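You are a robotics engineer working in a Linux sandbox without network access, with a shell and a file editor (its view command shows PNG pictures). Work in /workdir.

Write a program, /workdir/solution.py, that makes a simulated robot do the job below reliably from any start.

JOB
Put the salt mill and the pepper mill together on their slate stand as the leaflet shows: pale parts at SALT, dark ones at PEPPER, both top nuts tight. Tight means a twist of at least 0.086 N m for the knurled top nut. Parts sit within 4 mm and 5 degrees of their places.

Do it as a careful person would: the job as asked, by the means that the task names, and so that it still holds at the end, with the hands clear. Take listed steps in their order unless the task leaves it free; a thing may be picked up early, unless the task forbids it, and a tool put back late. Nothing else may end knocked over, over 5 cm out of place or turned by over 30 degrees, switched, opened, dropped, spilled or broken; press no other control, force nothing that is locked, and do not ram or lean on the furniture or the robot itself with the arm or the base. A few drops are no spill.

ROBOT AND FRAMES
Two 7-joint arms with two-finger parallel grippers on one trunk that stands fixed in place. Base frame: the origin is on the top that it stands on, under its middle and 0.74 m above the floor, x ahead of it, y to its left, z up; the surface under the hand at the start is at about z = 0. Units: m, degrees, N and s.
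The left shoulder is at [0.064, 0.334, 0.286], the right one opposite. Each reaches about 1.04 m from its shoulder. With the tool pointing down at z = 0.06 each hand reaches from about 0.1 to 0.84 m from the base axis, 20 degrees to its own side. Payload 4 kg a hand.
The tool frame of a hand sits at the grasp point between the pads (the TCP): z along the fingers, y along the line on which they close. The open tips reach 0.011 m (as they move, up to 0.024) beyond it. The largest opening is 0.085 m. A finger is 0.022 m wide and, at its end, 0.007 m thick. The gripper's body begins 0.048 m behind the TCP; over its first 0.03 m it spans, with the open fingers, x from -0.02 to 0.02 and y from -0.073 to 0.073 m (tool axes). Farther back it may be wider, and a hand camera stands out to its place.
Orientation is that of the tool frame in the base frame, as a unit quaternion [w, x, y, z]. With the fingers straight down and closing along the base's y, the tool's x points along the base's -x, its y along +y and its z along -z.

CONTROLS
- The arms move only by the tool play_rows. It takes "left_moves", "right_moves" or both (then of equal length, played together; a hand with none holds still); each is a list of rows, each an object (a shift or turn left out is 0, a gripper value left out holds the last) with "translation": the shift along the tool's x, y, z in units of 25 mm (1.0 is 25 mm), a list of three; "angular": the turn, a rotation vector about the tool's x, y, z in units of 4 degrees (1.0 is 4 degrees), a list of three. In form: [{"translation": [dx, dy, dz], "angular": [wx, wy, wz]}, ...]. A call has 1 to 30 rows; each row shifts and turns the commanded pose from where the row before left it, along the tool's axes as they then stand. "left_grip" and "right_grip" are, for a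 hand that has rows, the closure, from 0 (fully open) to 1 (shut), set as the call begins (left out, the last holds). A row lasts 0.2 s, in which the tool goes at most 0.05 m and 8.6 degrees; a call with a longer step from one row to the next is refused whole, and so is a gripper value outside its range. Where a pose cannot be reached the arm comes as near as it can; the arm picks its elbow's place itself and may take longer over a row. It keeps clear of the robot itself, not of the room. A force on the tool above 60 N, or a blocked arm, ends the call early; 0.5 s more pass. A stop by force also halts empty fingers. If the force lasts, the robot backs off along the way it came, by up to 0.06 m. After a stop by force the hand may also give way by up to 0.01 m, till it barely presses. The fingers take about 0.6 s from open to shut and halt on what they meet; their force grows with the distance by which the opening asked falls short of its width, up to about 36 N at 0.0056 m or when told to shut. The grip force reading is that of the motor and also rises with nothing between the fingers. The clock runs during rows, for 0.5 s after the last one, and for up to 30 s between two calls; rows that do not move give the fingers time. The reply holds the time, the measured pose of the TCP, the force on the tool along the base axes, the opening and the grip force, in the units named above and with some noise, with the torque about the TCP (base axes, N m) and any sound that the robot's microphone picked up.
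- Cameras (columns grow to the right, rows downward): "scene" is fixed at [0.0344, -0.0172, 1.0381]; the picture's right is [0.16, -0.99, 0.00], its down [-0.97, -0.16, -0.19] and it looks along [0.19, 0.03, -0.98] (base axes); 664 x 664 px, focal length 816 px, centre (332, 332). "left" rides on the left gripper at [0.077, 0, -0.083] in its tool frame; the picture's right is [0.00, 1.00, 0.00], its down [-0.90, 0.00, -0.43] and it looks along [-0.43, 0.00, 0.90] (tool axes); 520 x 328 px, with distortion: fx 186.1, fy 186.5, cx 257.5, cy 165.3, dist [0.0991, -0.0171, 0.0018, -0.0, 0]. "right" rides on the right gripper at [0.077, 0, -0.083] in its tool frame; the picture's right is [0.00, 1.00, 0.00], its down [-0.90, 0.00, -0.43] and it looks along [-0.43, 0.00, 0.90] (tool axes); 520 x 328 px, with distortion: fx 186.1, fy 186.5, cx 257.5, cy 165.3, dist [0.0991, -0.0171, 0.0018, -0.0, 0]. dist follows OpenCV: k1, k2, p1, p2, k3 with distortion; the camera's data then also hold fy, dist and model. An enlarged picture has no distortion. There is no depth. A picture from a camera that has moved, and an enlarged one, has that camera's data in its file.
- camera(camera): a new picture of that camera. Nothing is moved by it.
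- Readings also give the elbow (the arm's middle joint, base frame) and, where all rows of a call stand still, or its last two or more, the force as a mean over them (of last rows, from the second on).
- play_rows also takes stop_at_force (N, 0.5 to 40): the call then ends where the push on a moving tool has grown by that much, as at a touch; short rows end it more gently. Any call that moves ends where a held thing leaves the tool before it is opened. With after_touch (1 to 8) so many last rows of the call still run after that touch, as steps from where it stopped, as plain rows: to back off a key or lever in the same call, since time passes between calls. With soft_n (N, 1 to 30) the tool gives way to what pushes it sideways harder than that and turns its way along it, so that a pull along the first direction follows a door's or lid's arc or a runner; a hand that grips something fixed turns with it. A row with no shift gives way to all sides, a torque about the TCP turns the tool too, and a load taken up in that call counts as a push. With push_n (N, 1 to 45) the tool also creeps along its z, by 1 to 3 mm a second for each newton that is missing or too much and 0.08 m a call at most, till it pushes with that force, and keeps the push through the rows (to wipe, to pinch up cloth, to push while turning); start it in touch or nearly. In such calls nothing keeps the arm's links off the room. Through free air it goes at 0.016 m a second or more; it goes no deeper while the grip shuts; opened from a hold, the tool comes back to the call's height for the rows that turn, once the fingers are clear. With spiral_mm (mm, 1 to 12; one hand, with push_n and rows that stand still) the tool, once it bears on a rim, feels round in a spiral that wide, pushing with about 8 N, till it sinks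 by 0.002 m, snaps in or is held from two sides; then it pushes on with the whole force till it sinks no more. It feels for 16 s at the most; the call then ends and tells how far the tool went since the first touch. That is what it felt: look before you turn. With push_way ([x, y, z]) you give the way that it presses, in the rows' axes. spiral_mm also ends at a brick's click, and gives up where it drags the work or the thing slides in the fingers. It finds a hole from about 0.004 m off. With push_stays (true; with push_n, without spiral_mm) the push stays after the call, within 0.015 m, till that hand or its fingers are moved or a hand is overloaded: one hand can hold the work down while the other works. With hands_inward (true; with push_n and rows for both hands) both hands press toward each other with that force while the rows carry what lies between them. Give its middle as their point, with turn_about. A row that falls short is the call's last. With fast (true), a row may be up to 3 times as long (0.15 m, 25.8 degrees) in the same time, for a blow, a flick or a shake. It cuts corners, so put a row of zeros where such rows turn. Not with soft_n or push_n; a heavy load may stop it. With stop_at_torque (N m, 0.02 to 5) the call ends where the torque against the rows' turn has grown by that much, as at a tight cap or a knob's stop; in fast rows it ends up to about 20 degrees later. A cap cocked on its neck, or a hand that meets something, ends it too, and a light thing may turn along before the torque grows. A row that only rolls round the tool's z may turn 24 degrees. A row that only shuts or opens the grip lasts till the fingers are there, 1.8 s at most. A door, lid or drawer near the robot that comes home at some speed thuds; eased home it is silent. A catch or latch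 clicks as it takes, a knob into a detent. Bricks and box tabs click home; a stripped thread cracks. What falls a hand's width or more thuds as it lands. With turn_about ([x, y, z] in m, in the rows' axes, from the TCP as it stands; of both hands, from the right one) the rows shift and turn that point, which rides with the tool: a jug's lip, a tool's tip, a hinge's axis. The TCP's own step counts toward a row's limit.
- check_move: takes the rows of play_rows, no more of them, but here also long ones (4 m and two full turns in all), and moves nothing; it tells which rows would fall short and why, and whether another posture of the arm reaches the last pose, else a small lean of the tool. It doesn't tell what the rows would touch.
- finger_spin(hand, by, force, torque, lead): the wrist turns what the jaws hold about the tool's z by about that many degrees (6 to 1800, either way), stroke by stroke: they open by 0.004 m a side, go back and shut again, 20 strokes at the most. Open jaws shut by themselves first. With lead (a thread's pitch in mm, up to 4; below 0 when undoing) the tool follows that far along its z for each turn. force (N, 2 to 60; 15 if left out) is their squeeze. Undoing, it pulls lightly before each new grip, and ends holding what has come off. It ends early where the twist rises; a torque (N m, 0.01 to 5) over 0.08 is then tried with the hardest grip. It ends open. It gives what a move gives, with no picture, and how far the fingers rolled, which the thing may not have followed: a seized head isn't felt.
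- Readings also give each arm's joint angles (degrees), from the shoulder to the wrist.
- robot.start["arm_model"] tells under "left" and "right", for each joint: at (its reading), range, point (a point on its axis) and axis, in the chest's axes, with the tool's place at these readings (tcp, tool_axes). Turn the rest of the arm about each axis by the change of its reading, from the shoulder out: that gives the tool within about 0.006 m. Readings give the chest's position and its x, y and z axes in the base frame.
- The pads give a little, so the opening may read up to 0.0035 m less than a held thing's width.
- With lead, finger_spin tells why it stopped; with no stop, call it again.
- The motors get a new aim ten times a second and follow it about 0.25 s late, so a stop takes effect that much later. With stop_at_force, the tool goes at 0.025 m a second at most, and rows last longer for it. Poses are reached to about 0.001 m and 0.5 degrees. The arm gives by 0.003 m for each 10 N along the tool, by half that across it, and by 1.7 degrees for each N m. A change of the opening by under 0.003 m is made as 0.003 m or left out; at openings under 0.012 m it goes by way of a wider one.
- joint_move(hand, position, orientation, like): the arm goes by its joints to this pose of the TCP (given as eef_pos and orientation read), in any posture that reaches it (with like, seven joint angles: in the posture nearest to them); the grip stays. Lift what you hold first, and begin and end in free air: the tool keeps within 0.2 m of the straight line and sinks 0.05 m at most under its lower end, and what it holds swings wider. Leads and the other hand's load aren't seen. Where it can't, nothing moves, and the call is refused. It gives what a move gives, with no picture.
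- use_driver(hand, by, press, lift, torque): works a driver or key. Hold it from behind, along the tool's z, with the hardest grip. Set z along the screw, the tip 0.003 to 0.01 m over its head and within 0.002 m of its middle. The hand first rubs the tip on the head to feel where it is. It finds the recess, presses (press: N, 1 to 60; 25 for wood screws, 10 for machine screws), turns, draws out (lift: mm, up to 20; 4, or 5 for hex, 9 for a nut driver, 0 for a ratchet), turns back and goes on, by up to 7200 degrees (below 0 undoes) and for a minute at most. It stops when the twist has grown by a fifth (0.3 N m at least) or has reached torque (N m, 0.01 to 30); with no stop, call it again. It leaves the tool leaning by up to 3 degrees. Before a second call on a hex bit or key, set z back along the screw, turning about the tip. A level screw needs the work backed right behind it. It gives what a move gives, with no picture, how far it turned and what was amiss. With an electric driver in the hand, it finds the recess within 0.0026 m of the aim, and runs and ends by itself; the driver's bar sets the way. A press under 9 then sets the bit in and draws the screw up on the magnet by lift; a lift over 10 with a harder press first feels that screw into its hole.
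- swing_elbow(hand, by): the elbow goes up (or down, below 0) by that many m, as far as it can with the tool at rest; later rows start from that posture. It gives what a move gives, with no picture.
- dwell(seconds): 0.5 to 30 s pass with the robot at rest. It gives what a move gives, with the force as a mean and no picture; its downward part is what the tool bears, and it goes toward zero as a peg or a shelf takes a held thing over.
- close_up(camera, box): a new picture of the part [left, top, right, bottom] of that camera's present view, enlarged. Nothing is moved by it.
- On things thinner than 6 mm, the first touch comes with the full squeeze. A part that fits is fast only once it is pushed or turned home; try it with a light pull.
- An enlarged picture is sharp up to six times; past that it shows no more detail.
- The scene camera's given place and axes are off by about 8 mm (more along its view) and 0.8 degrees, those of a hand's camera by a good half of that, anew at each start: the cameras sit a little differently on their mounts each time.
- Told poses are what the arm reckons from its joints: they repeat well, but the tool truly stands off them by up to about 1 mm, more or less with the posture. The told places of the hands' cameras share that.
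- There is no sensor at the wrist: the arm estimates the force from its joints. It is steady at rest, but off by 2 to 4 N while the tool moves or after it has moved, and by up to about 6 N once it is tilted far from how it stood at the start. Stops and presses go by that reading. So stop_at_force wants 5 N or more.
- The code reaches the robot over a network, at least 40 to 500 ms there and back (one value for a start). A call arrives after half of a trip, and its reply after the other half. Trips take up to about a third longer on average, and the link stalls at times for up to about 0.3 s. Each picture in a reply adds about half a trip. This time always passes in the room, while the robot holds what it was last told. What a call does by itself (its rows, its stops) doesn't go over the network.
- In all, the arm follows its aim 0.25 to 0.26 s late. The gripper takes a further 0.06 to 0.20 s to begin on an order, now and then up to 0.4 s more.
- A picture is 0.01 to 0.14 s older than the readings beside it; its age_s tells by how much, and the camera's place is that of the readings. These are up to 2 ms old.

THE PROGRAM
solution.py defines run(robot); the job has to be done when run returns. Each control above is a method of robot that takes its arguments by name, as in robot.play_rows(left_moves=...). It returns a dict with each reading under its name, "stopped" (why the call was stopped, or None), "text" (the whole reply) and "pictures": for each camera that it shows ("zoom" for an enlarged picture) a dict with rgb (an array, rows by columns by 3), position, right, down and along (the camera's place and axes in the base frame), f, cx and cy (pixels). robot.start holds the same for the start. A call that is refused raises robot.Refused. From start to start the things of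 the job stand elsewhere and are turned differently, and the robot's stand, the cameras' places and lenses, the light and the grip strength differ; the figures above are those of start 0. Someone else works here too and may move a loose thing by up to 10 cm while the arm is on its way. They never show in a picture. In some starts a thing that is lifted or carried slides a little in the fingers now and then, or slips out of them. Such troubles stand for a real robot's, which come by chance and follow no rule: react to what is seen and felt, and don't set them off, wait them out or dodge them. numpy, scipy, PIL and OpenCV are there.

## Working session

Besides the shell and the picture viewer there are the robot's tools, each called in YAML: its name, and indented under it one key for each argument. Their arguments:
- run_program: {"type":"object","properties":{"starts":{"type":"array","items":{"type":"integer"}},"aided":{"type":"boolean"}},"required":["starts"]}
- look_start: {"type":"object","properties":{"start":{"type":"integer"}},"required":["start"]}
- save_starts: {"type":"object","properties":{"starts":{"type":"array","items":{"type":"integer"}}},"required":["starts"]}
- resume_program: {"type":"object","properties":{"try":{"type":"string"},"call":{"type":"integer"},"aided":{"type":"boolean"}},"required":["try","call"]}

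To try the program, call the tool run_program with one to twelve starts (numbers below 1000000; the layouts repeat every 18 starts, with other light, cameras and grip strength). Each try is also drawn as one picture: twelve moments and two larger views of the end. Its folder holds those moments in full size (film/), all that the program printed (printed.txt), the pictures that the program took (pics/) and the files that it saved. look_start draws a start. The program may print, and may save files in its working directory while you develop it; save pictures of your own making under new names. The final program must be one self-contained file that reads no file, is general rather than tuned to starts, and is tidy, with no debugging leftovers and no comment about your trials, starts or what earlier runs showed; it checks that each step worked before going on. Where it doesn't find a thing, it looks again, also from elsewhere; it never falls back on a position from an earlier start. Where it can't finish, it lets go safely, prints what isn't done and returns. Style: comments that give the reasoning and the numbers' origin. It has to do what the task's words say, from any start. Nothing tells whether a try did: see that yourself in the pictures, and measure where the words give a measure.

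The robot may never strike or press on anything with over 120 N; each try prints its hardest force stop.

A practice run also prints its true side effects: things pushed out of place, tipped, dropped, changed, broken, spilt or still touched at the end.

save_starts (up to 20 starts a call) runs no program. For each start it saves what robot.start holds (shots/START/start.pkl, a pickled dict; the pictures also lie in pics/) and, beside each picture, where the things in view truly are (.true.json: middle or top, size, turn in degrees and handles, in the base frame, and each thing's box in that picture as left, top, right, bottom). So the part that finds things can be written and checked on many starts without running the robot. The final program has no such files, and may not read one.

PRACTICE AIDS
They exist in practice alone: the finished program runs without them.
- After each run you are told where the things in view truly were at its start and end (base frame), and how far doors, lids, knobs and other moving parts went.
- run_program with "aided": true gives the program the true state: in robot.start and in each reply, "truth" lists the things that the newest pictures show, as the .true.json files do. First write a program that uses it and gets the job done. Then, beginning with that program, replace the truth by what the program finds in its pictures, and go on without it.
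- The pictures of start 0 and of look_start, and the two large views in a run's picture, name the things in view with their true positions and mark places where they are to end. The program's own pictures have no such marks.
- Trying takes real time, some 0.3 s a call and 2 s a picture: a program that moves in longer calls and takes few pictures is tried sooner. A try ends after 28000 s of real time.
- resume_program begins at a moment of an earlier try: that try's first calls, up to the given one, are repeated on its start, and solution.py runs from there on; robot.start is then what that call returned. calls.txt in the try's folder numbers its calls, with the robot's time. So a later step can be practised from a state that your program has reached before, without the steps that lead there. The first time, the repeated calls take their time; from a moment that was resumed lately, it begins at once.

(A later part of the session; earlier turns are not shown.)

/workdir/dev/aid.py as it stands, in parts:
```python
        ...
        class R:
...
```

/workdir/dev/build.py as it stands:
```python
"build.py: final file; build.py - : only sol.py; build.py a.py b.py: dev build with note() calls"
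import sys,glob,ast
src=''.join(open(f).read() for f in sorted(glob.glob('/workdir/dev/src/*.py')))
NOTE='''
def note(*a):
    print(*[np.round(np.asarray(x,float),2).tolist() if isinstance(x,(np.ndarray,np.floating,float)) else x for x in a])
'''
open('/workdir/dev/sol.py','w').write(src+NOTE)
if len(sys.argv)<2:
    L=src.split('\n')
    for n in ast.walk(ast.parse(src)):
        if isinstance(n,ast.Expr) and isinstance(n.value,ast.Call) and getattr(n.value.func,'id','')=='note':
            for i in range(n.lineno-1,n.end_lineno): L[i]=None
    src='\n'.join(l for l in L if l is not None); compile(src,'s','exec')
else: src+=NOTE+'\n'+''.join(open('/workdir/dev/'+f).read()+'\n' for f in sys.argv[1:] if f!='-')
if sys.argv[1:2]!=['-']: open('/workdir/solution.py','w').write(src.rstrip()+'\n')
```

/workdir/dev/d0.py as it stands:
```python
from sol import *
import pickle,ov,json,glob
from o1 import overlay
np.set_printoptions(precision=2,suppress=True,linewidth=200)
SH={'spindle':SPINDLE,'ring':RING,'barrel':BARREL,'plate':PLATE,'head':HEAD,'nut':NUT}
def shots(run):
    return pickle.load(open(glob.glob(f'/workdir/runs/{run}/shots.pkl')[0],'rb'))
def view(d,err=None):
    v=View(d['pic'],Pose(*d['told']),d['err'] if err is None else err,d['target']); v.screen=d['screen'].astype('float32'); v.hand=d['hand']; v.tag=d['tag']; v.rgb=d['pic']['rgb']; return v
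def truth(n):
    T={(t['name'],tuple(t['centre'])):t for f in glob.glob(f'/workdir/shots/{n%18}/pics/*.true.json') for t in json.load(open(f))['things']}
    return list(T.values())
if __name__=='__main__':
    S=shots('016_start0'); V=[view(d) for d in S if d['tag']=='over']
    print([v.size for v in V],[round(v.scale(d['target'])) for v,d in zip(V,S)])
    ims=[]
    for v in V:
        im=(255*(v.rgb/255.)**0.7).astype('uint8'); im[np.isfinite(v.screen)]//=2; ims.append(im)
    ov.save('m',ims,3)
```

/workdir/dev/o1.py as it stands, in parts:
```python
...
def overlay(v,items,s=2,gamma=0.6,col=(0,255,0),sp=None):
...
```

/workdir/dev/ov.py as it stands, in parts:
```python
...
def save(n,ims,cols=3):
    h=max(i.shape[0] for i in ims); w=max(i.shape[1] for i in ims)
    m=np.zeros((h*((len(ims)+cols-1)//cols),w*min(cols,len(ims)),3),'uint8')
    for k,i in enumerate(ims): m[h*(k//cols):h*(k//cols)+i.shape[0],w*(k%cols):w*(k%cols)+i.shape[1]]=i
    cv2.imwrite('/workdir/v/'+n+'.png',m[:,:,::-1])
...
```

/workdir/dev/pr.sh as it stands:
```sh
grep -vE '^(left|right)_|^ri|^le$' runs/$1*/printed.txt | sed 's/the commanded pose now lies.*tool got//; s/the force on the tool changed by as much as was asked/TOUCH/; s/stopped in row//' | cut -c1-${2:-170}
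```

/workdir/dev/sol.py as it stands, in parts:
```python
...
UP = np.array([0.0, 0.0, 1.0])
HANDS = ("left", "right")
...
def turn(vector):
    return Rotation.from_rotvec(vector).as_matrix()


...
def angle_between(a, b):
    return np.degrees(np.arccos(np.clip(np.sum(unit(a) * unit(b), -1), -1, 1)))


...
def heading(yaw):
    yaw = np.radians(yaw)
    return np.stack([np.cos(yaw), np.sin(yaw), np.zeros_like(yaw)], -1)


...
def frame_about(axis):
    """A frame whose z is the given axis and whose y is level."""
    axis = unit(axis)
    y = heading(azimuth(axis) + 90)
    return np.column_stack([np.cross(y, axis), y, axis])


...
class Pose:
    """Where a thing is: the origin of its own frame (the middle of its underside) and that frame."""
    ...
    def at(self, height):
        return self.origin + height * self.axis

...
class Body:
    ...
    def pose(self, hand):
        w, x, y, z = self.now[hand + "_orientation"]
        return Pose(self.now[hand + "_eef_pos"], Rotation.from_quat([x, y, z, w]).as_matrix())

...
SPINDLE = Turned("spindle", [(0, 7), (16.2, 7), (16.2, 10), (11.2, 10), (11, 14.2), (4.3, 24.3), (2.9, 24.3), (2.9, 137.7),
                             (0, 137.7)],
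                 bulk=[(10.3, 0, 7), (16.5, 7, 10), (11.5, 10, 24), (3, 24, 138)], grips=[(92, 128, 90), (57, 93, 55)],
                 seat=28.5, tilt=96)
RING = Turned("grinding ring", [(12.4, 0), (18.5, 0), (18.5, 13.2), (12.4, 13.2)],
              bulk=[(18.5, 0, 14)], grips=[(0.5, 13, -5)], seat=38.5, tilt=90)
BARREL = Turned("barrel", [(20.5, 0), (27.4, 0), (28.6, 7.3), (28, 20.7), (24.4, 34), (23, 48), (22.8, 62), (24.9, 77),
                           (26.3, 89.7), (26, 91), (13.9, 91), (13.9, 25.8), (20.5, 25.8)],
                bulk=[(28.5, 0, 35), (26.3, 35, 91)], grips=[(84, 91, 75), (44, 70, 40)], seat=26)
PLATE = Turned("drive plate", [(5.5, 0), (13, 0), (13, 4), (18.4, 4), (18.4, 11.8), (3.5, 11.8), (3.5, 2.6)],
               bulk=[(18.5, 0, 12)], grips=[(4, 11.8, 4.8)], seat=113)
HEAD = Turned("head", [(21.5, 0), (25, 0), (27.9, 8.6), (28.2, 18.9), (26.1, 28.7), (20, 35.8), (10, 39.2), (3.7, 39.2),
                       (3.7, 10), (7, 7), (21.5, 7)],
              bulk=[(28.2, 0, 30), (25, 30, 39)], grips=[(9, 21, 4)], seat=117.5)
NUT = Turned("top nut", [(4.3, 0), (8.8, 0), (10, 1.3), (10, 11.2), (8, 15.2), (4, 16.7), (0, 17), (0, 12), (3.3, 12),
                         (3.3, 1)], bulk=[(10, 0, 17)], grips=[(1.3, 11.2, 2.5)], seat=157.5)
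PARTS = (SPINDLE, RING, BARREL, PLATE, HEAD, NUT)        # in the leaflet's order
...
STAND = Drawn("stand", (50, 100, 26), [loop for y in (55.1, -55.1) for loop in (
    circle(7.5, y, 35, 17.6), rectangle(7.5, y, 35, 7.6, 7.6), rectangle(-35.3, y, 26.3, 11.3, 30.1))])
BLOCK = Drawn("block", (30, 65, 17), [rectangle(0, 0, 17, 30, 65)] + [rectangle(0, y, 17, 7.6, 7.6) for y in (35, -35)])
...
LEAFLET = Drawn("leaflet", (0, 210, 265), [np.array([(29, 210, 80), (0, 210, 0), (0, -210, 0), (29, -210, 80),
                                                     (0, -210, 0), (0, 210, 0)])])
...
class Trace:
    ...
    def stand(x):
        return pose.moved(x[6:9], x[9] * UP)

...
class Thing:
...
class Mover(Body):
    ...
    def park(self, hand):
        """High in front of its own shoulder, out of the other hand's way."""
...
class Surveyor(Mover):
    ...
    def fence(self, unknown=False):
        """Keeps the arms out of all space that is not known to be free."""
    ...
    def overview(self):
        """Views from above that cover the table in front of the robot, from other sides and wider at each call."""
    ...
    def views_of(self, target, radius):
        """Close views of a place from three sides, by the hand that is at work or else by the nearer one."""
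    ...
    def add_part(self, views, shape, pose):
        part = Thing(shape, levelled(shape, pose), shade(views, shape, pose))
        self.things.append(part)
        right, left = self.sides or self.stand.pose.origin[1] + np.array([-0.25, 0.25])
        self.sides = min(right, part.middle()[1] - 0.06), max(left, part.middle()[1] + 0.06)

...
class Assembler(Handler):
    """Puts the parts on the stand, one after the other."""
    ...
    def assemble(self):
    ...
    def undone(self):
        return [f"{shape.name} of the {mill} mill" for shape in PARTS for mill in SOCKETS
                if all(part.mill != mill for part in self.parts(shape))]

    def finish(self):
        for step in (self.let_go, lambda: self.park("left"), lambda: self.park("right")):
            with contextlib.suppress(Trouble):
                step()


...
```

```bash
cd /workdir/dev; cat > f3.py <<'E'
"whole job on the kinematic stand-in, vision mocked"
import sys,time,os
os.environ['OMP_NUM_THREADS']='1'
import sol
from fake import *
SH={'spindle':SPINDLE,'ring':RING,'barrel':BARREL,'plate':PLATE,'head':HEAD,'nut':NUT}
sol.fit=lambda views,shape,pose,*a,**k:(pose,0.8,1.0)
sol.foot_scores=lambda v,p:np.eye(90)[17]
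VERB=os.environ.get('V')
if not VERB: sol.note=lambda *a:None
class F(Fake):
    def __init__(s,n): super().__init__(n); s.now['stopped']=None; s.spins=0
    def play_rows(s,**k):
        r=super().play_rows(**k)
        for h in HANDS:
            if k.get(h+'_grip')==1 and s.job.grasp: s.now[h+'_opening']=s.job.grasp.width-0.001
        return {**s.now,'stopped':None}
    def finger_spin(s,hand,**k):
        s.spins+=1
        return {**s.now,'stopped':'twist' if s.spins%4 in(3,0) else None,'fingers rolled':2 if s.spins%4==0 else 900}
class J(Assembler):
    def look(s,hand,target,radius):
        class V:
            def behind(v,_): return v
        return V()
    def load(s):
        T={(t['name'],tuple(t['centre'])):t for t in s.robot.start['truth']}
        for t in T.values():
            c=np.array(t['centre']); n=t['name']; R=turn([0,0,np.radians(t['yaw']+90)])
            if n=='leaflet':
                if s.leaflet is None or abs(c[1])<abs(s.leaflet.pose.origin[1]): s.leaflet=Thing(LEAFLET,Pose(c*[1,1,0]-0.048*R[:,0],R))
            elif 'slate' in n: s.stand=Thing(STAND,Pose(c*[1,1,0],R))
            elif 'block' in n: s.block=Thing(BLOCK,Pose(c*[1,1,0],R))
        s.things=[s.stand,s.block]; s.stands={h:s.stand.pose for h in HANDS}
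        for t in T.values():
            c=np.array(t['centre']); n=t['name']
            if n.split()[-1] not in SH: continue
            sh=SH[n.split()[-1]]; a=UP
            if t['tilt']>5: a=turn(np.radians(t['tilt'])*heading(np.array(t.get('az',20)+90.)))@UP
            p=Pose(c-a*sh.height/2 if t['tilt']>5 else c*[1,1,0],frame_about(a))
            s.shade=0.5 if any(w in n for w in('pale','white','beech','maple')) else -0.3
            s.add_part([],sh,p); s.things[-1].shade=s.shade; s.things[-1].name=n
    def survey(s):
        for h in HANDS: s.park(h)
        if s.stand is None:
            s.fence(True); s.overview(); s.load()
        s.fence()
    def inspect(s,shape,pose):
        g=Thing(shape,pose); s.things.append(g); v=s.views_of(pose.at(shape.height/2),0.03); s.things.remove(g)
        if len(v)<3: print('  only',len(v),'views',shape.name)
        if shape is not SPINDLE or 1: 
            if angle_between(pose.axis,UP)<80: pose=Pose(pose.origin if pose.origin[2]>0.02 and pose.axis[2]>.99 else pose.at(shape.height/2)*[1,1,0])
        s.add_part([],shape,pose); s.things[-1].shade=s.last.shade; return True
    def plan(s,part,mill):
        s.last=part; g=super().plan(part,mill); s.log.append(f"{part.shape.name[:2]}:{g.hand[0]}{g.slant}"+('' if g.rest is None else f'>{g.rest}')); return g
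def go(n,mod=None):
    r=F(n); j=r.job=J(r); j.log=[]; t=time.time()
    try: j.assemble()
    except Trouble as w: print('STOP',w)
    j.finish(); print(n,r.calls,round(r.now['clock']),round(time.time()-t),' '.join(j.log),j.undone(),flush=True)
if __name__=='__main__':
    for n in map(int,sys.argv[1:]): go(n)
E
python3 build.py -; python3 -c "
import json,glob
for t in json.load(open(glob.glob('/workdir/shots/1/pics/*scene*.true.json')[0]))['things']: print(t['name'],t['centre'],t['yaw'],t['tilt'])"; timeout 550 python3 f3.py 1 2>&1 | tail -30
```

```text
mill spindle [0.48, 0.162, 0.069] 157.0 0
salt grinding ring [0.093, -0.034, 0.007] 49.0 0
salt mill barrel [0.37, 0.295, 0.046] -96.0 0
drive plate [0.416, 0.121, 0.006] -145.0 0
salt mill head [0.459, -0.214, 0.02] 160.0 0
mill spindle [0.203, 0.267, 0.069] 178.0 0
pepper grinding ring [0.107, 0.044, 0.007] 44.0 0
pepper mill barrel [0.271, -0.206, 0.046] 155.0 0
drive plate [0.094, -0.17, 0.006] -79.0 0
pepper mill head [0.311, 0.192, 0.02] 79.0 0
knurled top nut [0.119, 0.119, 0.009] -137.0 0
knurled top nut [0.384, -0.084, 0.009] 176.0 0
spindle block [0.373, 0.01, 0.009] -90.0 0
slate mill stand [0.248, 0.01, 0.018] -90.0 0
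leaflet [0.626, -0.041, 0.133] -90.0 0
1 382 655 58 sp:l-10 sp:l0 gr:r-25 gr:l-25 gr:l-25 ba:l0 ba:r0 ba:l-10 dr:l0 dr:r-20 he:r0 he:l0 he:l0 to:r0 to:r0 []
```

```bash
cd /workdir/dev; sed -i "s/0.5 if any(w in n for w in('pale','white','beech','maple')) else -0.3/0.5 if 'salt' in n else -0.3/" f3.py
(V=1 timeout 1500 python3 f3.py 0 2 3 4 5 6 7 8 9 10 11 12 13 14 15 16 17 > /tmp/f3.log 2>&1 &)
cat > k.py <<'E'
import pickle,time
np.set_printoptions(precision=2,suppress=True,linewidth=200)
def run(robot):
    job=Assembler(robot); shots=[]; look=job.look
    def look2(hand,target,radius):
        import sys
        got=[]; r0=job.robot
        class R:
            def __getattr__(_,k): return getattr(r0,k)
            def close_up(_,**k): got.append(r0.close_up(**k)); return got[0]
        job.robot=R()
        try: v=look(hand,target,radius)
        finally: job.robot=r0
        f=sys._getframe(1); f=f.f_back if f.f_code.co_name.startswith('<') else f
        g=job.grasp; P=lambda p:(p.origin,p.frame)
        shots.append(dict(tag=f.f_code.co_name,hand=hand,pic=got[0]['pictures']['zoom'],now={k:x for k,x in job.now.items() if k not in('pictures','arm_model','truth')},told=P(v.told),screen=v.screen.astype('float16'),target=target,err=job.errors[hand],
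            things=[(t.shape.name,P(t.pose),t.mill,t.shade) for t in job.things],grasp=g and (g.part.shape.name,g.hand,P(g.hold)),stands={h:P(p) for h,p in job.stands.items()}))
        return v
    job.look=look2
    try:
        try: job.assemble()
        except Trouble as why: print(f"Stopped: {why}.")
        job.finish(); print('undone',job.undone(),'clock',job.now['clock'],'cpu',time.process_time())
    finally: pickle.dump(shots,open('shots.pkl','wb'))
E
python3 build.py k.py
```

```text
(no output)
```

run_program:
  starts: [1]

```text
start 1: the program ran to its end; ended at 1887 s after 695 calls; force stops 0; side effects: none; picture: runs/017_start1/film.png
truly, at the start (base frame, m): mill spindle middle [0.48, 0.162, 0.069], turned 157.0 degrees; salt grinding ring middle [0.093, -0.034, 0.007], turned 49.0 degrees; salt mill barrel middle [0.37, 0.295, 0.046], turned -96.0 degrees; drive plate middle [0.416, 0.121, 0.006], turned -145.0 degrees; salt mill head middle [0.459, -0.214, 0.02], turned 160.0 degrees; mill spindle middle [0.203, 0.267, 0.069], turned 178.0 degrees; pepper grinding ring middle [0.107, 0.044, 0.007], turned 44.0 degrees; pepper mill barrel middle [0.271, -0.206, 0.046], turned 155.0 degrees; drive plate middle [0.094, -0.17, 0.006], turned -79.0 degrees; pepper mill head middle [0.311, 0.192, 0.02], turned 79.0 degrees; knurled top nut middle [0.119, 0.119, 0.009], turned -137.0 degrees; knurled top nut middle [0.384, -0.084, 0.009], turned 176.0 degrees; spindle block middle [0.373, 0.01, 0.009], turned -90.0 degrees; slate mill stand middle [0.248, 0.01, 0.018], turned -90.0 degrees; leaflet middle [0.626, -0.041, 0.133], turned -90.0 degrees
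truly, at the end (base frame, m): mill spindle middle [0.256, -0.045, 0.098], turned 176.0 degrees; salt mill barrel middle [0.257, 0.066, 0.072], turned -99.0 degrees; drive plate middle [0.256, 0.065, 0.12], turned -142.0 degrees; salt mill head middle [0.256, 0.065, 0.138], turned -174.0 degrees; pepper mill barrel middle [0.256, -0.046, 0.072], turned 148.0 degrees; pepper mill head middle [0.256, -0.045, 0.138], turned 75.0 degrees; knurled top nut middle [0.256, 0.065, 0.166], turned -166.0 degrees; knurled top nut middle [0.256, -0.045, 0.166], turned 117.0 degrees; star face plate middle [0.348, -0.448, 0.01], turned -54.0 degrees
), (89, 0.27), (153, 0.26)]
  home? [0.21, 1.08, 0.77] 0.0
pick drive plate right -20 None [0.97, -0.18, -0.06] 0.95 1.0
  grip 36.5 36.8 [0.51, 0.23, 0.22]
  held [-0.23, -0.26, -0.09] [0.37, -0.92] 0.95 [0.11, -0.27, -0.47] [0.6, -0.42] 0.95
  tip [0.0, 0.0, 0.0] 0.0 [-0.14, -1.08, 117.15]
  down [0.0, 0.0] 0.41 [-0.9, -0.1, 4.7] None
inspect drive plate [0.55, -0.63, -0.16] 0.92 []
  home? [-0.14, -0.76, 0.19] 0.0
pick head right 0 None [-0.48, -0.39, -0.06] 0.97 1.0
  grip 55.9 56.35 [-0.29, 0.13, 0.15]
  held [0.08, -0.18, -0.0] [0.07, 0.2] 0.92 [0.38, -0.15, -0.45] [0.05, -0.02] 0.95
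  tip [3.62, -0.61, 0.0] 0.62 [0.05, 1.69, 117.2]
  down [0.0, 0.0] 0.9 [-2.0, -0.9, 4.8] None
inspect head [-1.37, 0.13, -0.08] 0.83 [(0, 0.83), (7, 0.71), (32, 0.31), (30, 0.28), (159, 0.24)]
  home? [1.35, 0.18, 0.76] 0.0
pick head left 0 None [-0.31, -0.87, 0.03] 0.64 1.0
  grip 55.1 56.35 [-0.08, -0.24, 0.06]
  held [0.09, 0.21, 0.0] [-0.07, -0.22] 0.79 [-0.16, 0.25, 0.25] [-0.13, -0.2] 0.81
  tip [0.14, -0.85, 0.0] 0.72 [-0.14, -1.08, 117.15]
  down [0.0, 0.0] 0.5 [0.3, 0.2, 1.4] None
inspect head [-0.45, 0.36, -0.27] 0.75 [(1, 0.75), (1, 0.75), (29, 0.35), (174, 0.28), (37, 0.24)]
  home? [-0.02, -0.81, 0.25] 0.0
pick top nut right 0 None [0.54, 0.44, -0.06] 0.93 1.0
  grip 18.9 20.0 [0.07, -0.01, 0.09]
  held [-0.4, -0.03, -0.0] [0.03, -0.75] 0.87 [-0.85, -0.16, 1.27] [0.07, 2.27] 0.89
  tip [0.76, 0.23, 0.0] 0.67 [0.05, 1.69, 117.2]
  down [0.0, 0.0] 0.4 [0.3, 0.4, 4.0] None
  spin None 880.0 [-0.99, -1.79, -3.0] 3.34
  spin None 683.0 [-0.99, -1.59, -4.6] 1.74
  spin the twist at the wrist rose to the torque asked for 616.0 [-0.89, 0.01, -7.9] -1.56
  spin the twist at the wrist rose to the torque asked for 20.0 [-0.19, -0.79, -6.4] -0.06
inspect top nut [0.45, -0.27, -0.64] 0.89 []
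  home? [0.45, -0.27, -0.64] 2.02
pick top nut right 0 None [-0.06, -0.98, -0.06] 0.9 1.0
  grip 19.2 20.0 [0.23, 0.26, 0.19]
  held [-0.45, -0.01, -0.01] [-0.0, -1.13] 0.91 [-0.81, -0.16, -0.28] [0.19, -4.93] 0.92
  tip [0.02, -0.78, 0.0] 0.69 [-0.14, -1.08, 117.15]
  down [0.0, 0.0] 0.3 [1.6, 0.4, 5.0] None
  spin None 790.0 [-0.95, 0.76, -1.7] 4.64
  spin None 880.0 [0.25, 0.66, -4.6] 1.74
  spin the twist at the wrist rose to the torque asked for 502.0 [0.65, -0.14, -5.8] 0.54
  spin the twist at the wrist rose to the torque asked for 11.0 [-0.05, 0.36, -5.7] 0.64
inspect top nut [0.07, 0.31, -0.77] 0.88 []
  home? [0.12, 0.16, -0.78] 0.0
undone [] clock 1887.2 cpu 95.650067809
```

View /workdir/runs/017_start1/film.png

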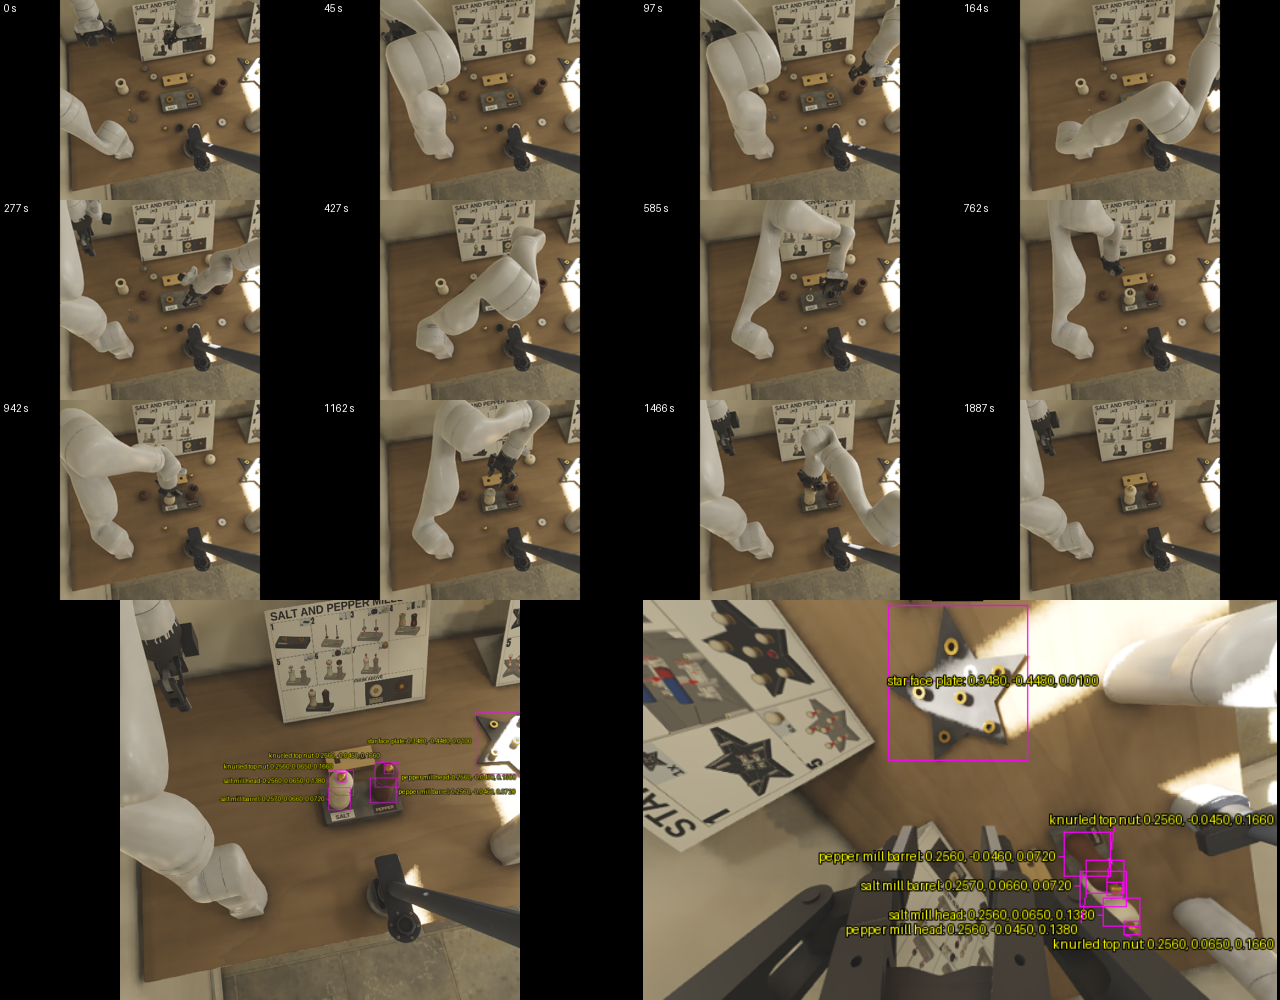

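```bash
cd /workdir; sh dev/pr.sh 017 | head -95; cat /tmp/f3.log | grep -E '^[0-9]|STOP|only|FAKE|looking|Error'
```

```text
camera right 4 4 [3.78, 3.22, -1.47] [0.36, 0.1, -0.1] [248.45, 10.26, -0.91]
camera left 4 4 [-2.79, -1.92, -4.84] [-0.1, -0.15, 0.03] [248.1, 10.35, 1.14]
leaflet [529.69, -41.93, 0.0] 0.12 0.86
block [373.02, 9.97, 0.0] 0.11 0.85
found barrel [369.76, 294.63, 0.0] 0.84
found barrel [270.96, -205.55, 0.0] 0.71
found head [458.37, -213.15, 0.0] 0.96
found head [310.69, 193.61, 0.0] 0.57
found spindle [479.86, 162.08, 0.0] 0.74
found spindle [202.59, 267.08, 0.0] 0.7
found grinding ring [92.83, -34.2, 0.0] 0.82
found grinding ring [106.78, 44.68, 0.0] 0.75
found drive plate [93.21, -169.59, 0.0] 0.74
found drive plate [415.42, 121.21, 0.0] 0.8
found top nut [384.43, -83.38, 0.0] 0.81
found top nut [118.69, 118.48, 0.0] 0.69
camera left 8 8 [-1.77, -1.27, -3.75] [0.08, -0.29, 0.03] [248.4, 10.46, 0.03]
camera right 8 8 [3.78, 4.0, -2.22] [0.46, 0.1, -0.09] [248.42, 10.13, -0.06]
pick spindle left -10 None [-0.2, 0.06, 0.03] 0.76 1.0
  grip 5.7 5.8 [-0.29, -0.04, -0.04]
  foot 310.0 [-1.22, 2.3, 0.52] 0.85 41 0.72
  foot 290.0 [-0.46, 3.42, 0.3] 0.83 43 0.66
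  foot 340.0 [1.18, -0.02, 0.69] 0.75 43 0.49
  held [-0.74, 0.32, -0.14] [-0.4, 0.51] 0.48 [-0.86, 0.34, -0.47] [-0.38, -0.73] 0.49
  socket [0.34, -0.16, 0.0] 0.91
  down [0.0, 0.0] 0.71 [-0.1, 1.9, -1.7] row's line, as far along as the tool got
inspect spindle [-0.35, 0.32, 0.07] 0.71 [(0, 0.71), (0, 0.71), (6, 0.5), (12, 0.31), (76, 0.21)]
  home? [-0.15, -0.26, 0.81] 0.0
pick spindle left 0 None [-0.15, -0.5, 0.03] 0.81 1.0
  grip 5.9 5.8 [-0.21, 0.01, 0.03]
  foot 290.0 [0.55, -0.18, 0.25] 0.79 19 0.72
  foot 320.0 [0.41, 0.55, 0.24] 0.82 21 0.46
  foot 350.0 [0.8, 0.78, 1.12] 0.72 37 0.22
  held [0.34, 0.02, -0.0] [-0.24, 0.29] 0.73 [0.35, 0.01, -0.18] [-0.24, -0.06] 0.74
  socket [0.2, -0.16, 0.0] 0.91
  down [0.0, 0.0] 0.5 [-0.9, -0.7, 1.7] None
inspect spindle [0.06, 0.45, 0.35] 0.67 [(0, 0.67), (2, 0.63), (4, 0.52), (11, 0.29), (18, 0.25)]
  home? [0.05, -0.34, 0.88] 0.0
pick grinding ring right -25 None [0.3, 0.18, -0.06] 0.98 0.83
  grip 35.9 37.0 [-0.45, -0.31, -0.12]
  held [-0.34, -0.1, -0.16] [-0.11, -0.04] 0.96 [0.13, -0.07, -0.68] [-0.18, 0.19] 0.97
  down [0.0, 0.0] 0.8 [1.9, 1.8, 0.9] row's line, as far along as the tool got
inspect grinding ring [-0.23, -0.2, 0.5] 0.89 [(0, 0.89)]
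  home? [0.7, -0.9, 1.24] 0.0
pick grinding ring left -25 None [0.35, 0.01, 0.03] 0.83 1.0
  grip 36.7 37.0 [-0.0, -0.09, -0.2]
  held [-0.5, 0.17, -0.23] [-0.02, 0.04] 0.91 [-0.8, 0.17, 0.14] [-0.02, -0.18] 0.91
  down [0.0, 0.0] 1.2 [0.0, -1.0, -2.7] row's line, as far along as the tool got
inspect grinding ring [-0.18, 0.09, 0.08] 0.8 [(0, 0.81)]
  home? [0.97, -0.51, 1.3] 0.0
pick barrel left -10 None [0.12, -0.23, 0.03] 0.83 1.0
  grip 51.6 52.5 [-0.22, -0.02, 0.12]
  held [0.36, -0.03, 0.06] [0.09, 0.16] 0.72 [0.04, 0.01, 0.99] [0.07, 0.42] 0.75
  down [0.0, 0.0] 0.69 [-1.4, 0.0, 0.3] row's line, as far along as the tool got
inspect barrel [-0.65, 0.18, -0.52] 0.82 [(9, 0.29), (177, 0.23), (4, 0.22), (95, 0.21), (166, 0.19)]
  home? [0.05, 1.69, 0.2] 0.0
pick barrel right -10 None [0.01, -0.41, -0.06] 0.82 1.0
  grip 50.8 52.5 [0.28, 0.11, 0.3]
  held [-0.19, 0.04, -0.03] [-0.09, -0.1] 0.77 [-0.51, 0.08, 0.86] [-0.11, -0.06] 0.77
  down [0.0, 0.0] 0.2 [-2.2, 0.0, 2.2] row's line, as far along as the tool got
inspect barrel [-0.44, 2.22, 0.01] 0.77 [(10, 0.29), (87, 0.27), (84, 0.27), (96, 0.23), (23, 0.22)]
  home? [-0.14, -1.08, 0.15] 0.0
pick drive plate left 0 None [0.42, -0.08, 0.03] 0.95 1.0
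  grip 36.5 36.8 [-0.24, -0.03, 0.15]
  held [-0.38, 0.11, -0.0] [0.0, -0.7] 0.89 [-0.19, 0.11, -0.22] [-0.0, -0.52] 0.89
  tip [2.73, -3.24, 0.0] 0.8 [0.05, 1.69, 117.2]
  down [0.0, 0.0] 53.8 [-0.9, 0.6, 0.8] row's line, as far along as the tool got
  down [0.71, -0.71] 53.8 [-0.2, -1.0, -2.4] row's line, as far along as the tool got
  down [-0.71, 0.71] 44.4 [0.1, -1.2, -1.5] row's line, as far along as the tool got
  down [0.97, 0.26] 44.2 [0.4, -0.7, -1.3] row's line, as far along as the tool got
  down [-0.97, -0.26] 43.9 [-0.8, -1.2, -0.4] row's line, as far along as the tool got
  down [0.26, 0.97] 43.4 [-0.8, 0.1, -1.4] row's line, as far along as the tool got
  down [-0.26, -0.97] 42.9 [-2.0, 0.0, -0.9] row's line, as far along as the tool got
  down [1.41, -1.41] 42.6 [0.0, 0.4, -1.2] row's line, as far along as the tool got
  down [-1.41, 1.41] 42.8 [-2.0, -0.7, -1.0] row's line, as far along as the tool got
  down [1.41, 1.41] 42.2 [-0.6, -0.2, -0.9] row's line, as far along as the tool got
  down [-1.41, -1.41] 41.9 [-0.5, -0.3, -1.4] row's line, as far along as the tool got
  down [2.0, -0.0] 41.4 [-1.3, 0.3, -2.2] row's line, as far along as the tool got
  down [-2.0, 0.0] 40.4 [-0.2, 0.6, -2.3] row's line, as far along as the tool got
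  down [0.0, 2.0] 38.4 [-0.9, -1.1, -2.6] row's line, as far along as the tool got
  down [-0.0, -2.0] 25.2 [-1.3, -0.5, -2.6] row's line, as far along as the tool got
  held [-2.34, 0.16, -0.03] [-0.04, 1.01] 0.55 [-0.68, 0.01, -1.26] [-0.05, -8.45] 0.87
  tip [2.23, -2.37, 0.0] 0.85 [0.05, 1.69, 117.2]
  down [0.0, 0.0] 54.44 [0.7, -0.2, -1.9] row's line, as far along as the tool got
  down [0.71, -0.71] 54.44 [-1.2, 0.2, 0.9] row's line, as far along as the tool got
  down [-0.71, 0.71] 2.87 [-0.7, -0.6, 0.7] row's line, as far along as the tool got
  down [0.97, 0.26] 2.94 [-1.7, 0.5, 0.6] row's line, as far along as the tool got
  down [-0.97, -0.26] 2.76 [-0.8, -1.8, -0.8] row's line, as far along as the tool got
  down [0.26, 0.97] 2.96 [-0.1, -0.3, 0.0] row's line, as far along as the tool got
  down [-0.26, -0.97] 2.57 [-1.9, -0.5, 0.4] row's line, as far along as the tool got
  down [1.41, -1.41] 2.63 [-0.6, 0.3, -1.9] row's line, as far along as the tool got
  down [-1.41, 1.41] 2.76 [-1.4, 0.0, -0.8] row's line, as far along as the tool got
  down [1.41, 1.41] 3.06 [-0.9, -1.3, -0.9] row's line, as far along as the tool got
  down [-1.41, -1.41] 2.77 [-1.1, -0.5, -0.4] row's line, as far along as the tool got
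  down [2.0, -0.0] 3.24 [-1.5, -1.0, 0.4] row's line, as far along as the tool got
0 364 608 71 sp:l0 sp:r35 gr:r-25 gr:l-15>0 gr:l-25 ba:l-10 ba:r-10 dr:l0 dr:r0 he:r0 he:l0 to:r10>0 to:l0 to:l0 []
2 316 522 48 sp:r0 sp:r0 gr:r-25 gr:l-25 ba:l0 ba:r0 dr:l0 dr:r-10 he:r-20 he:l0 to:l0 to:l0 []
3 305 503 32 sp:r0 sp:r-10 gr:r-25 gr:l-25 ba:l0 ba:r0 dr:l0 dr:r0 he:r0 he:l-20 to:l0 to:r0 []
4 316 526 128 sp:l20 sp:r0 gr:r-25 gr:l-25 ba:l0 ba:r-20 dr:l0 dr:l10 he:l0 he:l0 to:l0 to:r0 []
5 321 533 54 sp:l0 sp:l0 gr:r-25 gr:l-25 ba:r0 ba:r-20 dr:r-10 dr:r0 he:r-20 he:l-10 to:l0 to:l0 []
6 305 507 46 sp:l0 sp:l0 gr:r-25 gr:l-25 ba:l-10 ba:r0 dr:l0 dr:r-10 he:r-10 he:l0 to:l0 to:r0 []
7 309 513 46 sp:r-10 sp:r20 gr:r-25 gr:l-25 ba:l0 ba:r0 dr:l0 dr:r0 he:r0 he:l-20 to:l0 to:r0 []
8 325 545 65 sp:l-10 sp:r0 gr:r-25 gr:r-25 ba:r0 ba:l0 dr:l-10 dr:r0 he:r0 he:l0 to:l0 to:r0 []
9 322 539 42 sp:r0 sp:r0 gr:r-25 gr:l-25 ba:l0 ba:r0 dr:l0 dr:r-20 he:r-10 he:l0 to:l0 to:r0 []
10 310 512 30 sp:l0 sp:r-10 gr:r-25 gr:l-25 ba:r0 ba:r0 dr:r0 dr:r-10 he:r-20 he:l-10 to:r0 to:r0 []
11 331 557 65 sp:l0 sp:r0 gr:r-25 gr:l-25 ba:l0 ba:r0 dr:l0 dr:r-30 he:r-20 he:l-30 to:l0 to:l0 []
12 306 505 25 sp:l0 sp:r0 gr:r-25 gr:r-25 ba:l0 ba:r0 dr:l0 dr:l0 he:r0 he:l-10 to:l0 to:r0 []
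13 311 521 71 sp:r0 sp:r-10 gr:r-25 gr:l-25 ba:l0 ba:r0 dr:l-20 dr:l-10 he:r0 he:l0 to:l0 to:r0 []
14 310 516 27 sp:r50 sp:r0 gr:r-25 gr:l-25 ba:l0 ba:l0 dr:l-10 dr:r0 he:r-10 he:l-20 to:l0 to:r0 []
15 339 567 37 sp:l0 sp:l0 gr:r-25 gr:r-25 ba:r0 ba:r-10 dr:l0 dr:r-10 he:r0 he:l-20 to:l-30>0 to:r0 to:r0 []
pepper mill, drive plate: no drive plate was found; looking again
pepper mill, drive plate: no drive plate was found; looking again
pepper mill, drive plate: no drive plate was found; looking again
pepper mill, drive plate: no drive plate was found; looking again
pepper mill, drive plate: no drive plate was found; looking again
pepper mill, drive plate: no drive plate was found; looking again
pepper mill, drive plate: no drive plate was found; looking again
pepper mill, drive plate: no drive plate was found; looking again
pepper mill, drive plate: no drive plate was found; looking again
pepper mill, drive plate: no drive plate was found; looking again
pepper mill, drive plate: no drive plate was found; looking again
pepper mill, drive plate: no drive plate was found; looking again
STOP the drive plate could not be fitted
16 208 367 36 sp:l-10 sp:r0 gr:l-25 gr:l-25 ba:l0 ba:r0 dr:r0 ['drive plate of the pepper mill', 'head of the salt mill', 'head of the pepper mill', 'top nut of the salt mill', 'top nut of the pepper mill']
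17 305 503 27 sp:r0 sp:r0 gr:r-25 gr:l-25 ba:l-10 ba:r0 dr:l-10 dr:r-10 he:r0 he:l0 to:l0 to:r0 []
```

```bash
cd /workdir; sh dev/pr.sh 017 | sed -n 96,112p; ls -la --time-style=full-iso runs/017_start1 solution.py | head -20; ls runs/017_start1/pics | wc -l; head -c 1500 runs/017_start1/calls.txt; cat dev/o1.py
```

```text
  down [-2.0, 0.0] 2.66 [-0.4, -2.2, -0.9] row's line, as far along as the tool got
  down [0.0, 2.0] 3.36 [-1.5, -0.5, 0.2] row's line, as far along as the tool got
  down [-0.0, -2.0] 2.54 [0.1, -0.7, 0.1] row's line, as far along as the tool got
  held [0.03, 0.03, 0.0] [-0.12, -0.06] 0.86 [-2.56, 0.14, 2.58] [-0.34, -0.71] 0.72
  tip [2.64, -1.94, 0.0] 0.8 [0.05, 1.69, 117.2]
  down [0.0, 0.0] 54.57 [-2.2, 0.6, 0.1] row's line, as far along as the tool got
  down [0.71, -0.71] 54.15 [-1.1, -0.4, -0.5] row's line, as far along as the tool got
  down [-0.71, 0.71] 2.76 [-1.7, -1.8, -0.1] row's line, as far along as the tool got
  down [0.97, 0.26] 3.18 [-0.8, -1.2, 0.1] row's line, as far along as the tool got
  down [-0.97, -0.26] 2.56 [-2.5, -0.5, 0.2] row's line, as far along as the tool got
  down [0.26, 0.97] 3.06 [-0.8, -1.4, 0.2] row's line, as far along as the tool got
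  down [-0.26, -0.97] 2.86 [-1.3, -0.2, 0.8] row's line, as far along as the tool got
  down [1.42, -1.41] 2.86 [-1.2, -0.4, 0.4] row's line, as far along as the tool got
  down [-1.42, 1.41] 2.95 [0.2, -0.4, 0.5] row's line, as far along as the tool got
  down [1.41, 1.42] 3.04 [-0.7, 0.0, 2.0] row's line, as far along as the tool got
  down [-1.41, -1.42] 2.57 [-1.7, 1.2, -0.6] row's line, as far along as the tool got
  down [2.0, 0.01] 3.26 [-2.6, -2.1, -0.1] row's line, as far along as the tool got
-rw-r--r-- 1 agent agent 100462 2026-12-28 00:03:40.959937440 +0000 solution.py

runs/017_start1:
total 104532
drwxr-xr-x  4 agent agent      4096 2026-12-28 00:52:45.512675215 +0000 .
drwxr-xr-x 28 agent agent      4096 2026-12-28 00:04:01.704806520 +0000 ..
-rw-r--r--  1 agent agent     15495 1970-01-01 00:00:00.000000000 +0000 calls.txt
drwxr-xr-x  2 agent agent      4096 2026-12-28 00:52:45.424675219 +0000 film
-rw-r--r--  1 agent agent   1117256 1970-01-01 00:00:00.000000000 +0000 film.png
drwxr-xr-x  2 agent agent     12288 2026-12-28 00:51:57.148500342 +0000 pics
-rw-r--r--  1 agent agent     11203 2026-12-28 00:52:01.943216543 +0000 printed.txt
-rw-r--r--  1 agent agent 105766769 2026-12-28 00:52:02.008677169 +0000 shots.pkl
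-rw-r--r--  1 agent agent    100462 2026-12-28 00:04:01.711465123 +0000 solution.py
254
1 1.2 s play_rows
2 2.8 s play_rows
3 5.3 s joint_move
4 7.8 s joint_move
5 10.5 s joint_move
6 12.8 s joint_move
7 15.7 s joint_move
8 18.3 s joint_move
9 21.0 s joint_move
10 21.4 s close_up
11 24.0 s joint_move
12 24.4 s close_up
13 27.1 s joint_move
14 27.6 s close_up
15 30.8 s joint_move
16 33.7 s joint_move
17 34.2 s close_up
18 36.5 s joint_move
19 36.9 s close_up
20 39.6 s joint_move
21 41.9 s joint_move
22 42.4 s close_up
23 44.9 s joint_move
24 47.9 s joint_move
25 50.8 s joint_move
26 53.7 s joint_move
27 56.6 s joint_move
28 57.0 s close_up
29 59.9 s joint_move
30 60.4 s close_up
31 63.0 s joint_move
32 63.5 s close_up
33 66.7 s joint_move
34 69.0 s joint_move
35 69.4 s close_up
36 72.0 s joint_move
37 74.2 s joint_move
38 74.7 s close_up
39 77.4 s joint_move
40 79.7 s joint_move
41 80.2 s close_up
42 90.6 s joint_move
43 93.9 s joint_move
44 97.0 s joint_move
45 97.4 s close_up
46 100.4 s joint_move
47 103.0 s joint_move
48 103.5 s close_up
49 107.1 s joint_move
50 110.6 s joint_move
51 113.8 s joint_move
52 114.3 s close_up
53 117.3 s joint_move
54 119.8 s joint_move
55 122.2 s joint_move
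56 122.7 s close_up
57 126.2 s joint_move
58 128.8 s joint_move
59 131.9 s joint_move
60 134.8 s joint_move
61 137.7 s joint_move
62 140.8 s joint_move
63 141.2 s close_up
64 144.6 s joint_move
65 147.8 s joint_move
66 150.8 s joint_move
67 154.0 s joint_move
68 157.1 s joint_move
69 160.3 s joint_move
70 160.8 s close_up
71 164.4 s joint_move
72 167.5 s joint_move
73 170.4 s jfrom sol import *
import pickle,ov
def overlay(v,items,s=2,gamma=0.6,col=(0,255,0),sp=None):
    im=np.exp(v.tones[...,0]); rg,gb=v.tones[...,1],v.tones[...,2]
    g=v.tones[...,0]-(rg-gb)/4; rgb=np.exp(np.dstack([g+rg,g,g-gb]))-12
    im=cv2.resize((255*np.clip(rgb/255.,0,1)**gamma).astype('uint8'),None,fx=s,fy=s,interpolation=cv2.INTER_CUBIC)
    for it in items:
        shape,pose=it[:2]
        pts,_=shape.contour(pose.local(v.camera.origin),(sp or 7)/s/v.scale(pose.origin))
        if not len(pts): continue
        P=pose.place(pts); P=P[v.shows(P)]
        for u in (v.project(P)+0.5)*s-0.5: cv2.circle(im,(int(round(u[0]*8)),int(round(u[1]*8))),5,it[2] if len(it)>2 else col,-1,cv2.LINE_AA,3)
    return im
if __name__=='__main__':
  for run in ('009_start7','010_start12','007_start1','008_start7'):
    try: S=pickle.load(open(f'../runs/{run}/shots.pkl','rb'))
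    except Exception as e: print(run,e); continue
    print(run,[(i,s[0],s[1]) for i,s in enumerate(S) if s[0]!='stand'])
  st=pickle.load(open('../shots/0/start.pkl','rb')); print(st['arm_model']['left']['range']); print(st.keys())
```

```bash
cd /workdir; for d in runs/01[2-7]*; do echo $d $(stat -c %y $d/solution.py | cut -c9-19) $(stat -c %y $d/printed.txt | cut -c9-19) $(tail -1 $d/calls.txt) $(ls $d/pics | wc -l); done; python3 - <<'E'
import collections
L=[l.split() for l in open('runs/017_start1/calls.txt')]
t=0;T=collections.defaultdict(list)
for l in L:
    T[l[3]].append(float(l[1])-t); t=float(l[1])
for k,v in T.items(): print(k,len(v),round(sum(v)),[round(x) for x in v if x>12])
E
df -h /workdir | tail -1; du -sh runs
```

```text
runs/012_start9 27 21:53:35 27 22:13:06 258 843.6 s close_up 120
runs/013_start9 27 22:14:54 27 22:30:14 253 747.5 s close_up 14
runs/014_start9 27 22:31:21 27 22:41:31 273 794.9 s close_up 28
runs/015_start9 27 22:54:25 27 22:57:50 103 239.5 s play_rows 0
runs/016_start0 27 23:06:22 27 23:09:19 116 237.4 s close_up 62
runs/016_start1 27 23:06:22 27 23:09:19 106 237.5 s close_up 62
runs/016_start14 27 23:06:55 27 23:09:36 112 216.8 s close_up 62
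runs/016_start2 27 23:06:22 27 23:09:31 121 252.5 s close_up 62
runs/016_start3 27 23:06:38 27 23:09:21 112 217.7 s close_up 62
runs/016_start4 27 23:06:38 27 23:09:22 107 225.1 s close_up 62
runs/016_start5 27 23:06:22 27 23:09:10 117 217.6 s close_up 62
runs/016_start6 27 23:06:37 27 23:08:58 104 184.3 s close_up 62
runs/016_start7 27 23:06:37 27 23:09:17 113 213.8 s close_up 62
runs/016_start8 27 23:06:55 27 23:09:28 104 209.7 s close_up 62
runs/017_start1 28 00:04:01 28 00:52:01 695 1887.2 s joint_move 254
play_rows 322 676 []
joint_move 241 750 [22, 14]
close_up 124 60 []
finger_spin 8 401 [71, 74, 59, 13, 60, 61, 51, 13]
/dev/vda        252G  2.2G   79G   3% /
710M	runsls: cannot access 'runs/015_start9/pics': No such file or directory
```

```bash
cd /workdir/dev; python3 build.py -; cat > e1.py <<'E'
from d0 import *
import sys
NM={s.name:s for s in PARTS+(STAND,BLOCK)}
def things(d): return [(NM[n],Pose(*p),m) for n,p,m,_ in d['things']]
def show(S,idx,name='m',cols=3,s=1,only=None):
    ims=[]
    for i in idx:
        d=S[i]; v=view(d); it=[(a,b) for a,b,m in things(d) if only is None or a in only]
        im=overlay(v,it,s,sp=9); cv2.putText(im,f"{i} {d['tag']} {d['hand']}",(4,14),0,0.5,(255,255,0)); ims.append(im)
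    ov.save(name,ims,cols)
if __name__=='__main__':
    S=shots(sys.argv[1])
    if len(sys.argv)==2: print(' '.join(f"{i}:{d['tag'][:6]}" for i,d in enumerate(S)))
    else: show(S,list(map(int,sys.argv[2:])))
E
python3 e1.py 017_start1
```

```text
0:overvi 1:overvi 2:overvi 3:overvi 4:overvi 5:overvi 6:overvi 7:overvi 8:overvi 9:overvi 10:overvi 11:overvi 12:learn_ 13:learn_ 14:learn_ 15:learn_ 16:learn_ 17:learn_ 18:learn_ 19:learn_ 20:learn_ 21:learn_ 22:learn_ 23:learn_ 24:learn_ 25:learn_ 26:learn_ 27:learn_ 28:close_ 29:square 30:square 31:square 32:check_ 33:sight 34:views_ 35:views_ 36:views_ 37:close_ 38:square 39:square 40:square 41:check_ 42:sight 43:views_ 44:views_ 45:views_ 46:close_ 47:check_ 48:views_ 49:views_ 50:views_ 51:close_ 52:check_ 53:views_ 54:views_ 55:views_ 56:close_ 57:check_ 58:views_ 59:views_ 60:views_ 61:close_ 62:check_ 63:views_ 64:views_ 65:views_ 66:close_ 67:check_ 68:sight 69:check_ 70:sight 71:check_ 72:sight 73:overvi 74:overvi 75:overvi 76:overvi 77:overvi 78:overvi 79:overvi 80:overvi 81:overvi 82:overvi 83:overvi 84:overvi 85:views_ 86:views_ 87:views_ 88:close_ 89:check_ 90:sight 91:views_ 92:views_ 93:views_ 94:close_ 95:check_ 96:sight 97:views_ 98:views_ 99:views_ 100:close_ 101:check_ 102:sight 103:views_ 104:views_ 105:views_ 106:close_ 107:check_ 108:sight 109:views_ 110:views_ 111:views_ 112:close_ 113:check_ 114:sight 115:views_ 116:views_ 117:views_ 118:close_ 119:check_ 120:sight 121:views_ 122:views_ 123:views_
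```

```bash
cd /workdir/dev; python3 e1.py 017_start1 67 68 70 90 96 102 108 114 120
```

```text
(no output)
```

View /workdir/v/m.png

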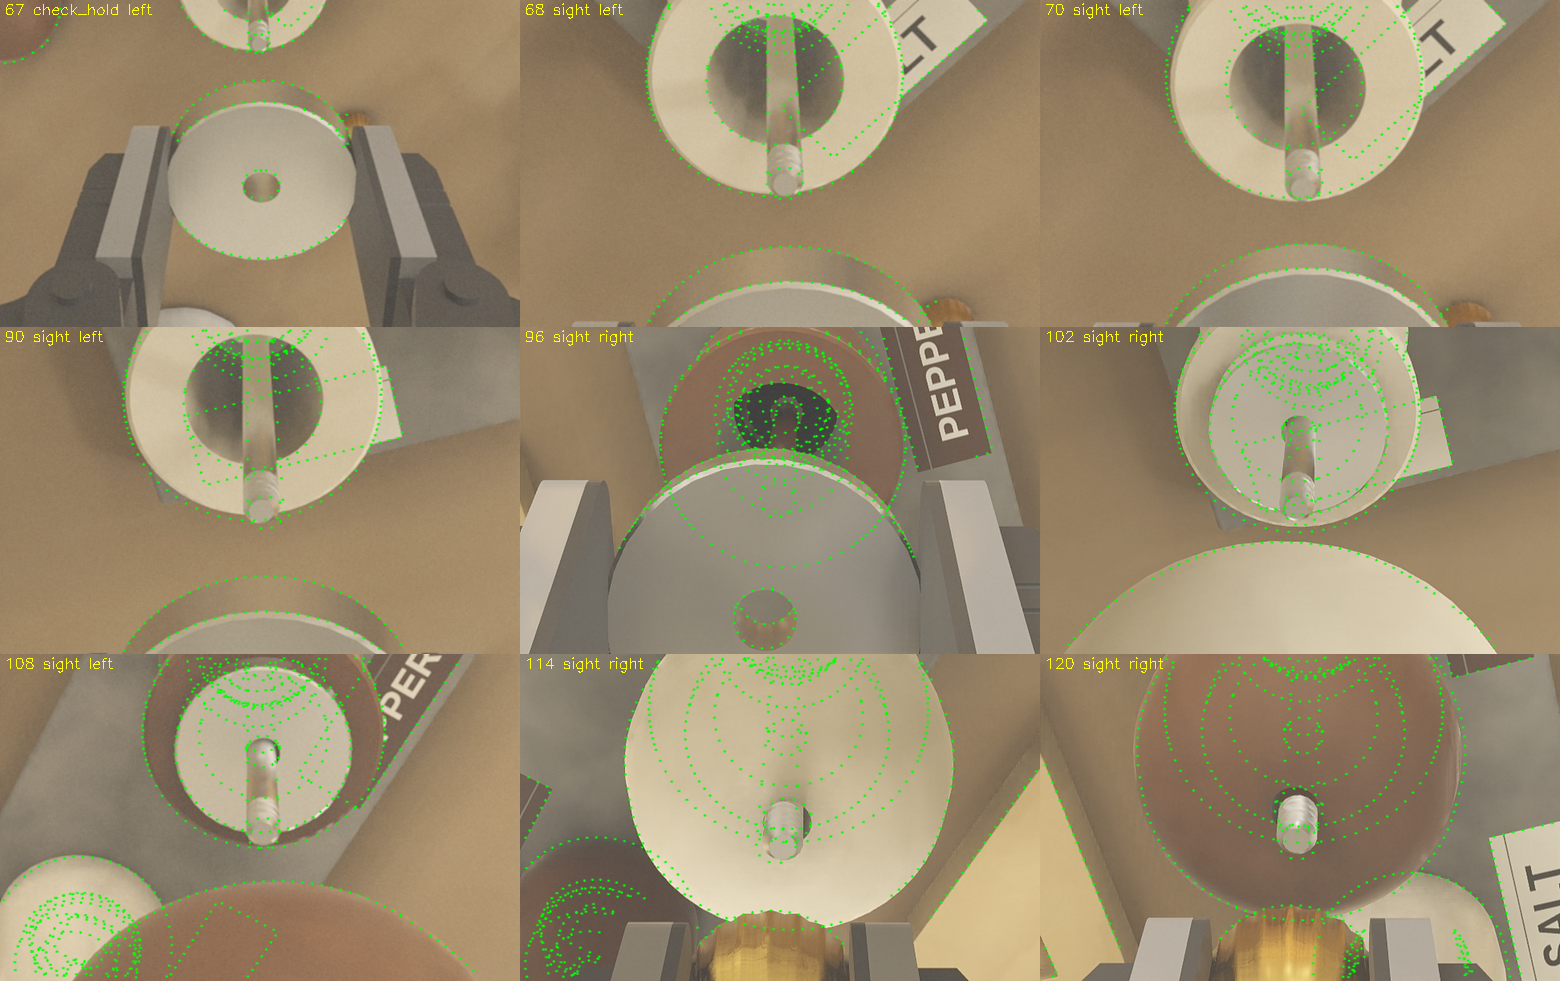

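```bash
cd /workdir/dev; python3 e1.py 017_start1 32 41 29 30 31 40
```

```text
(no output)
```

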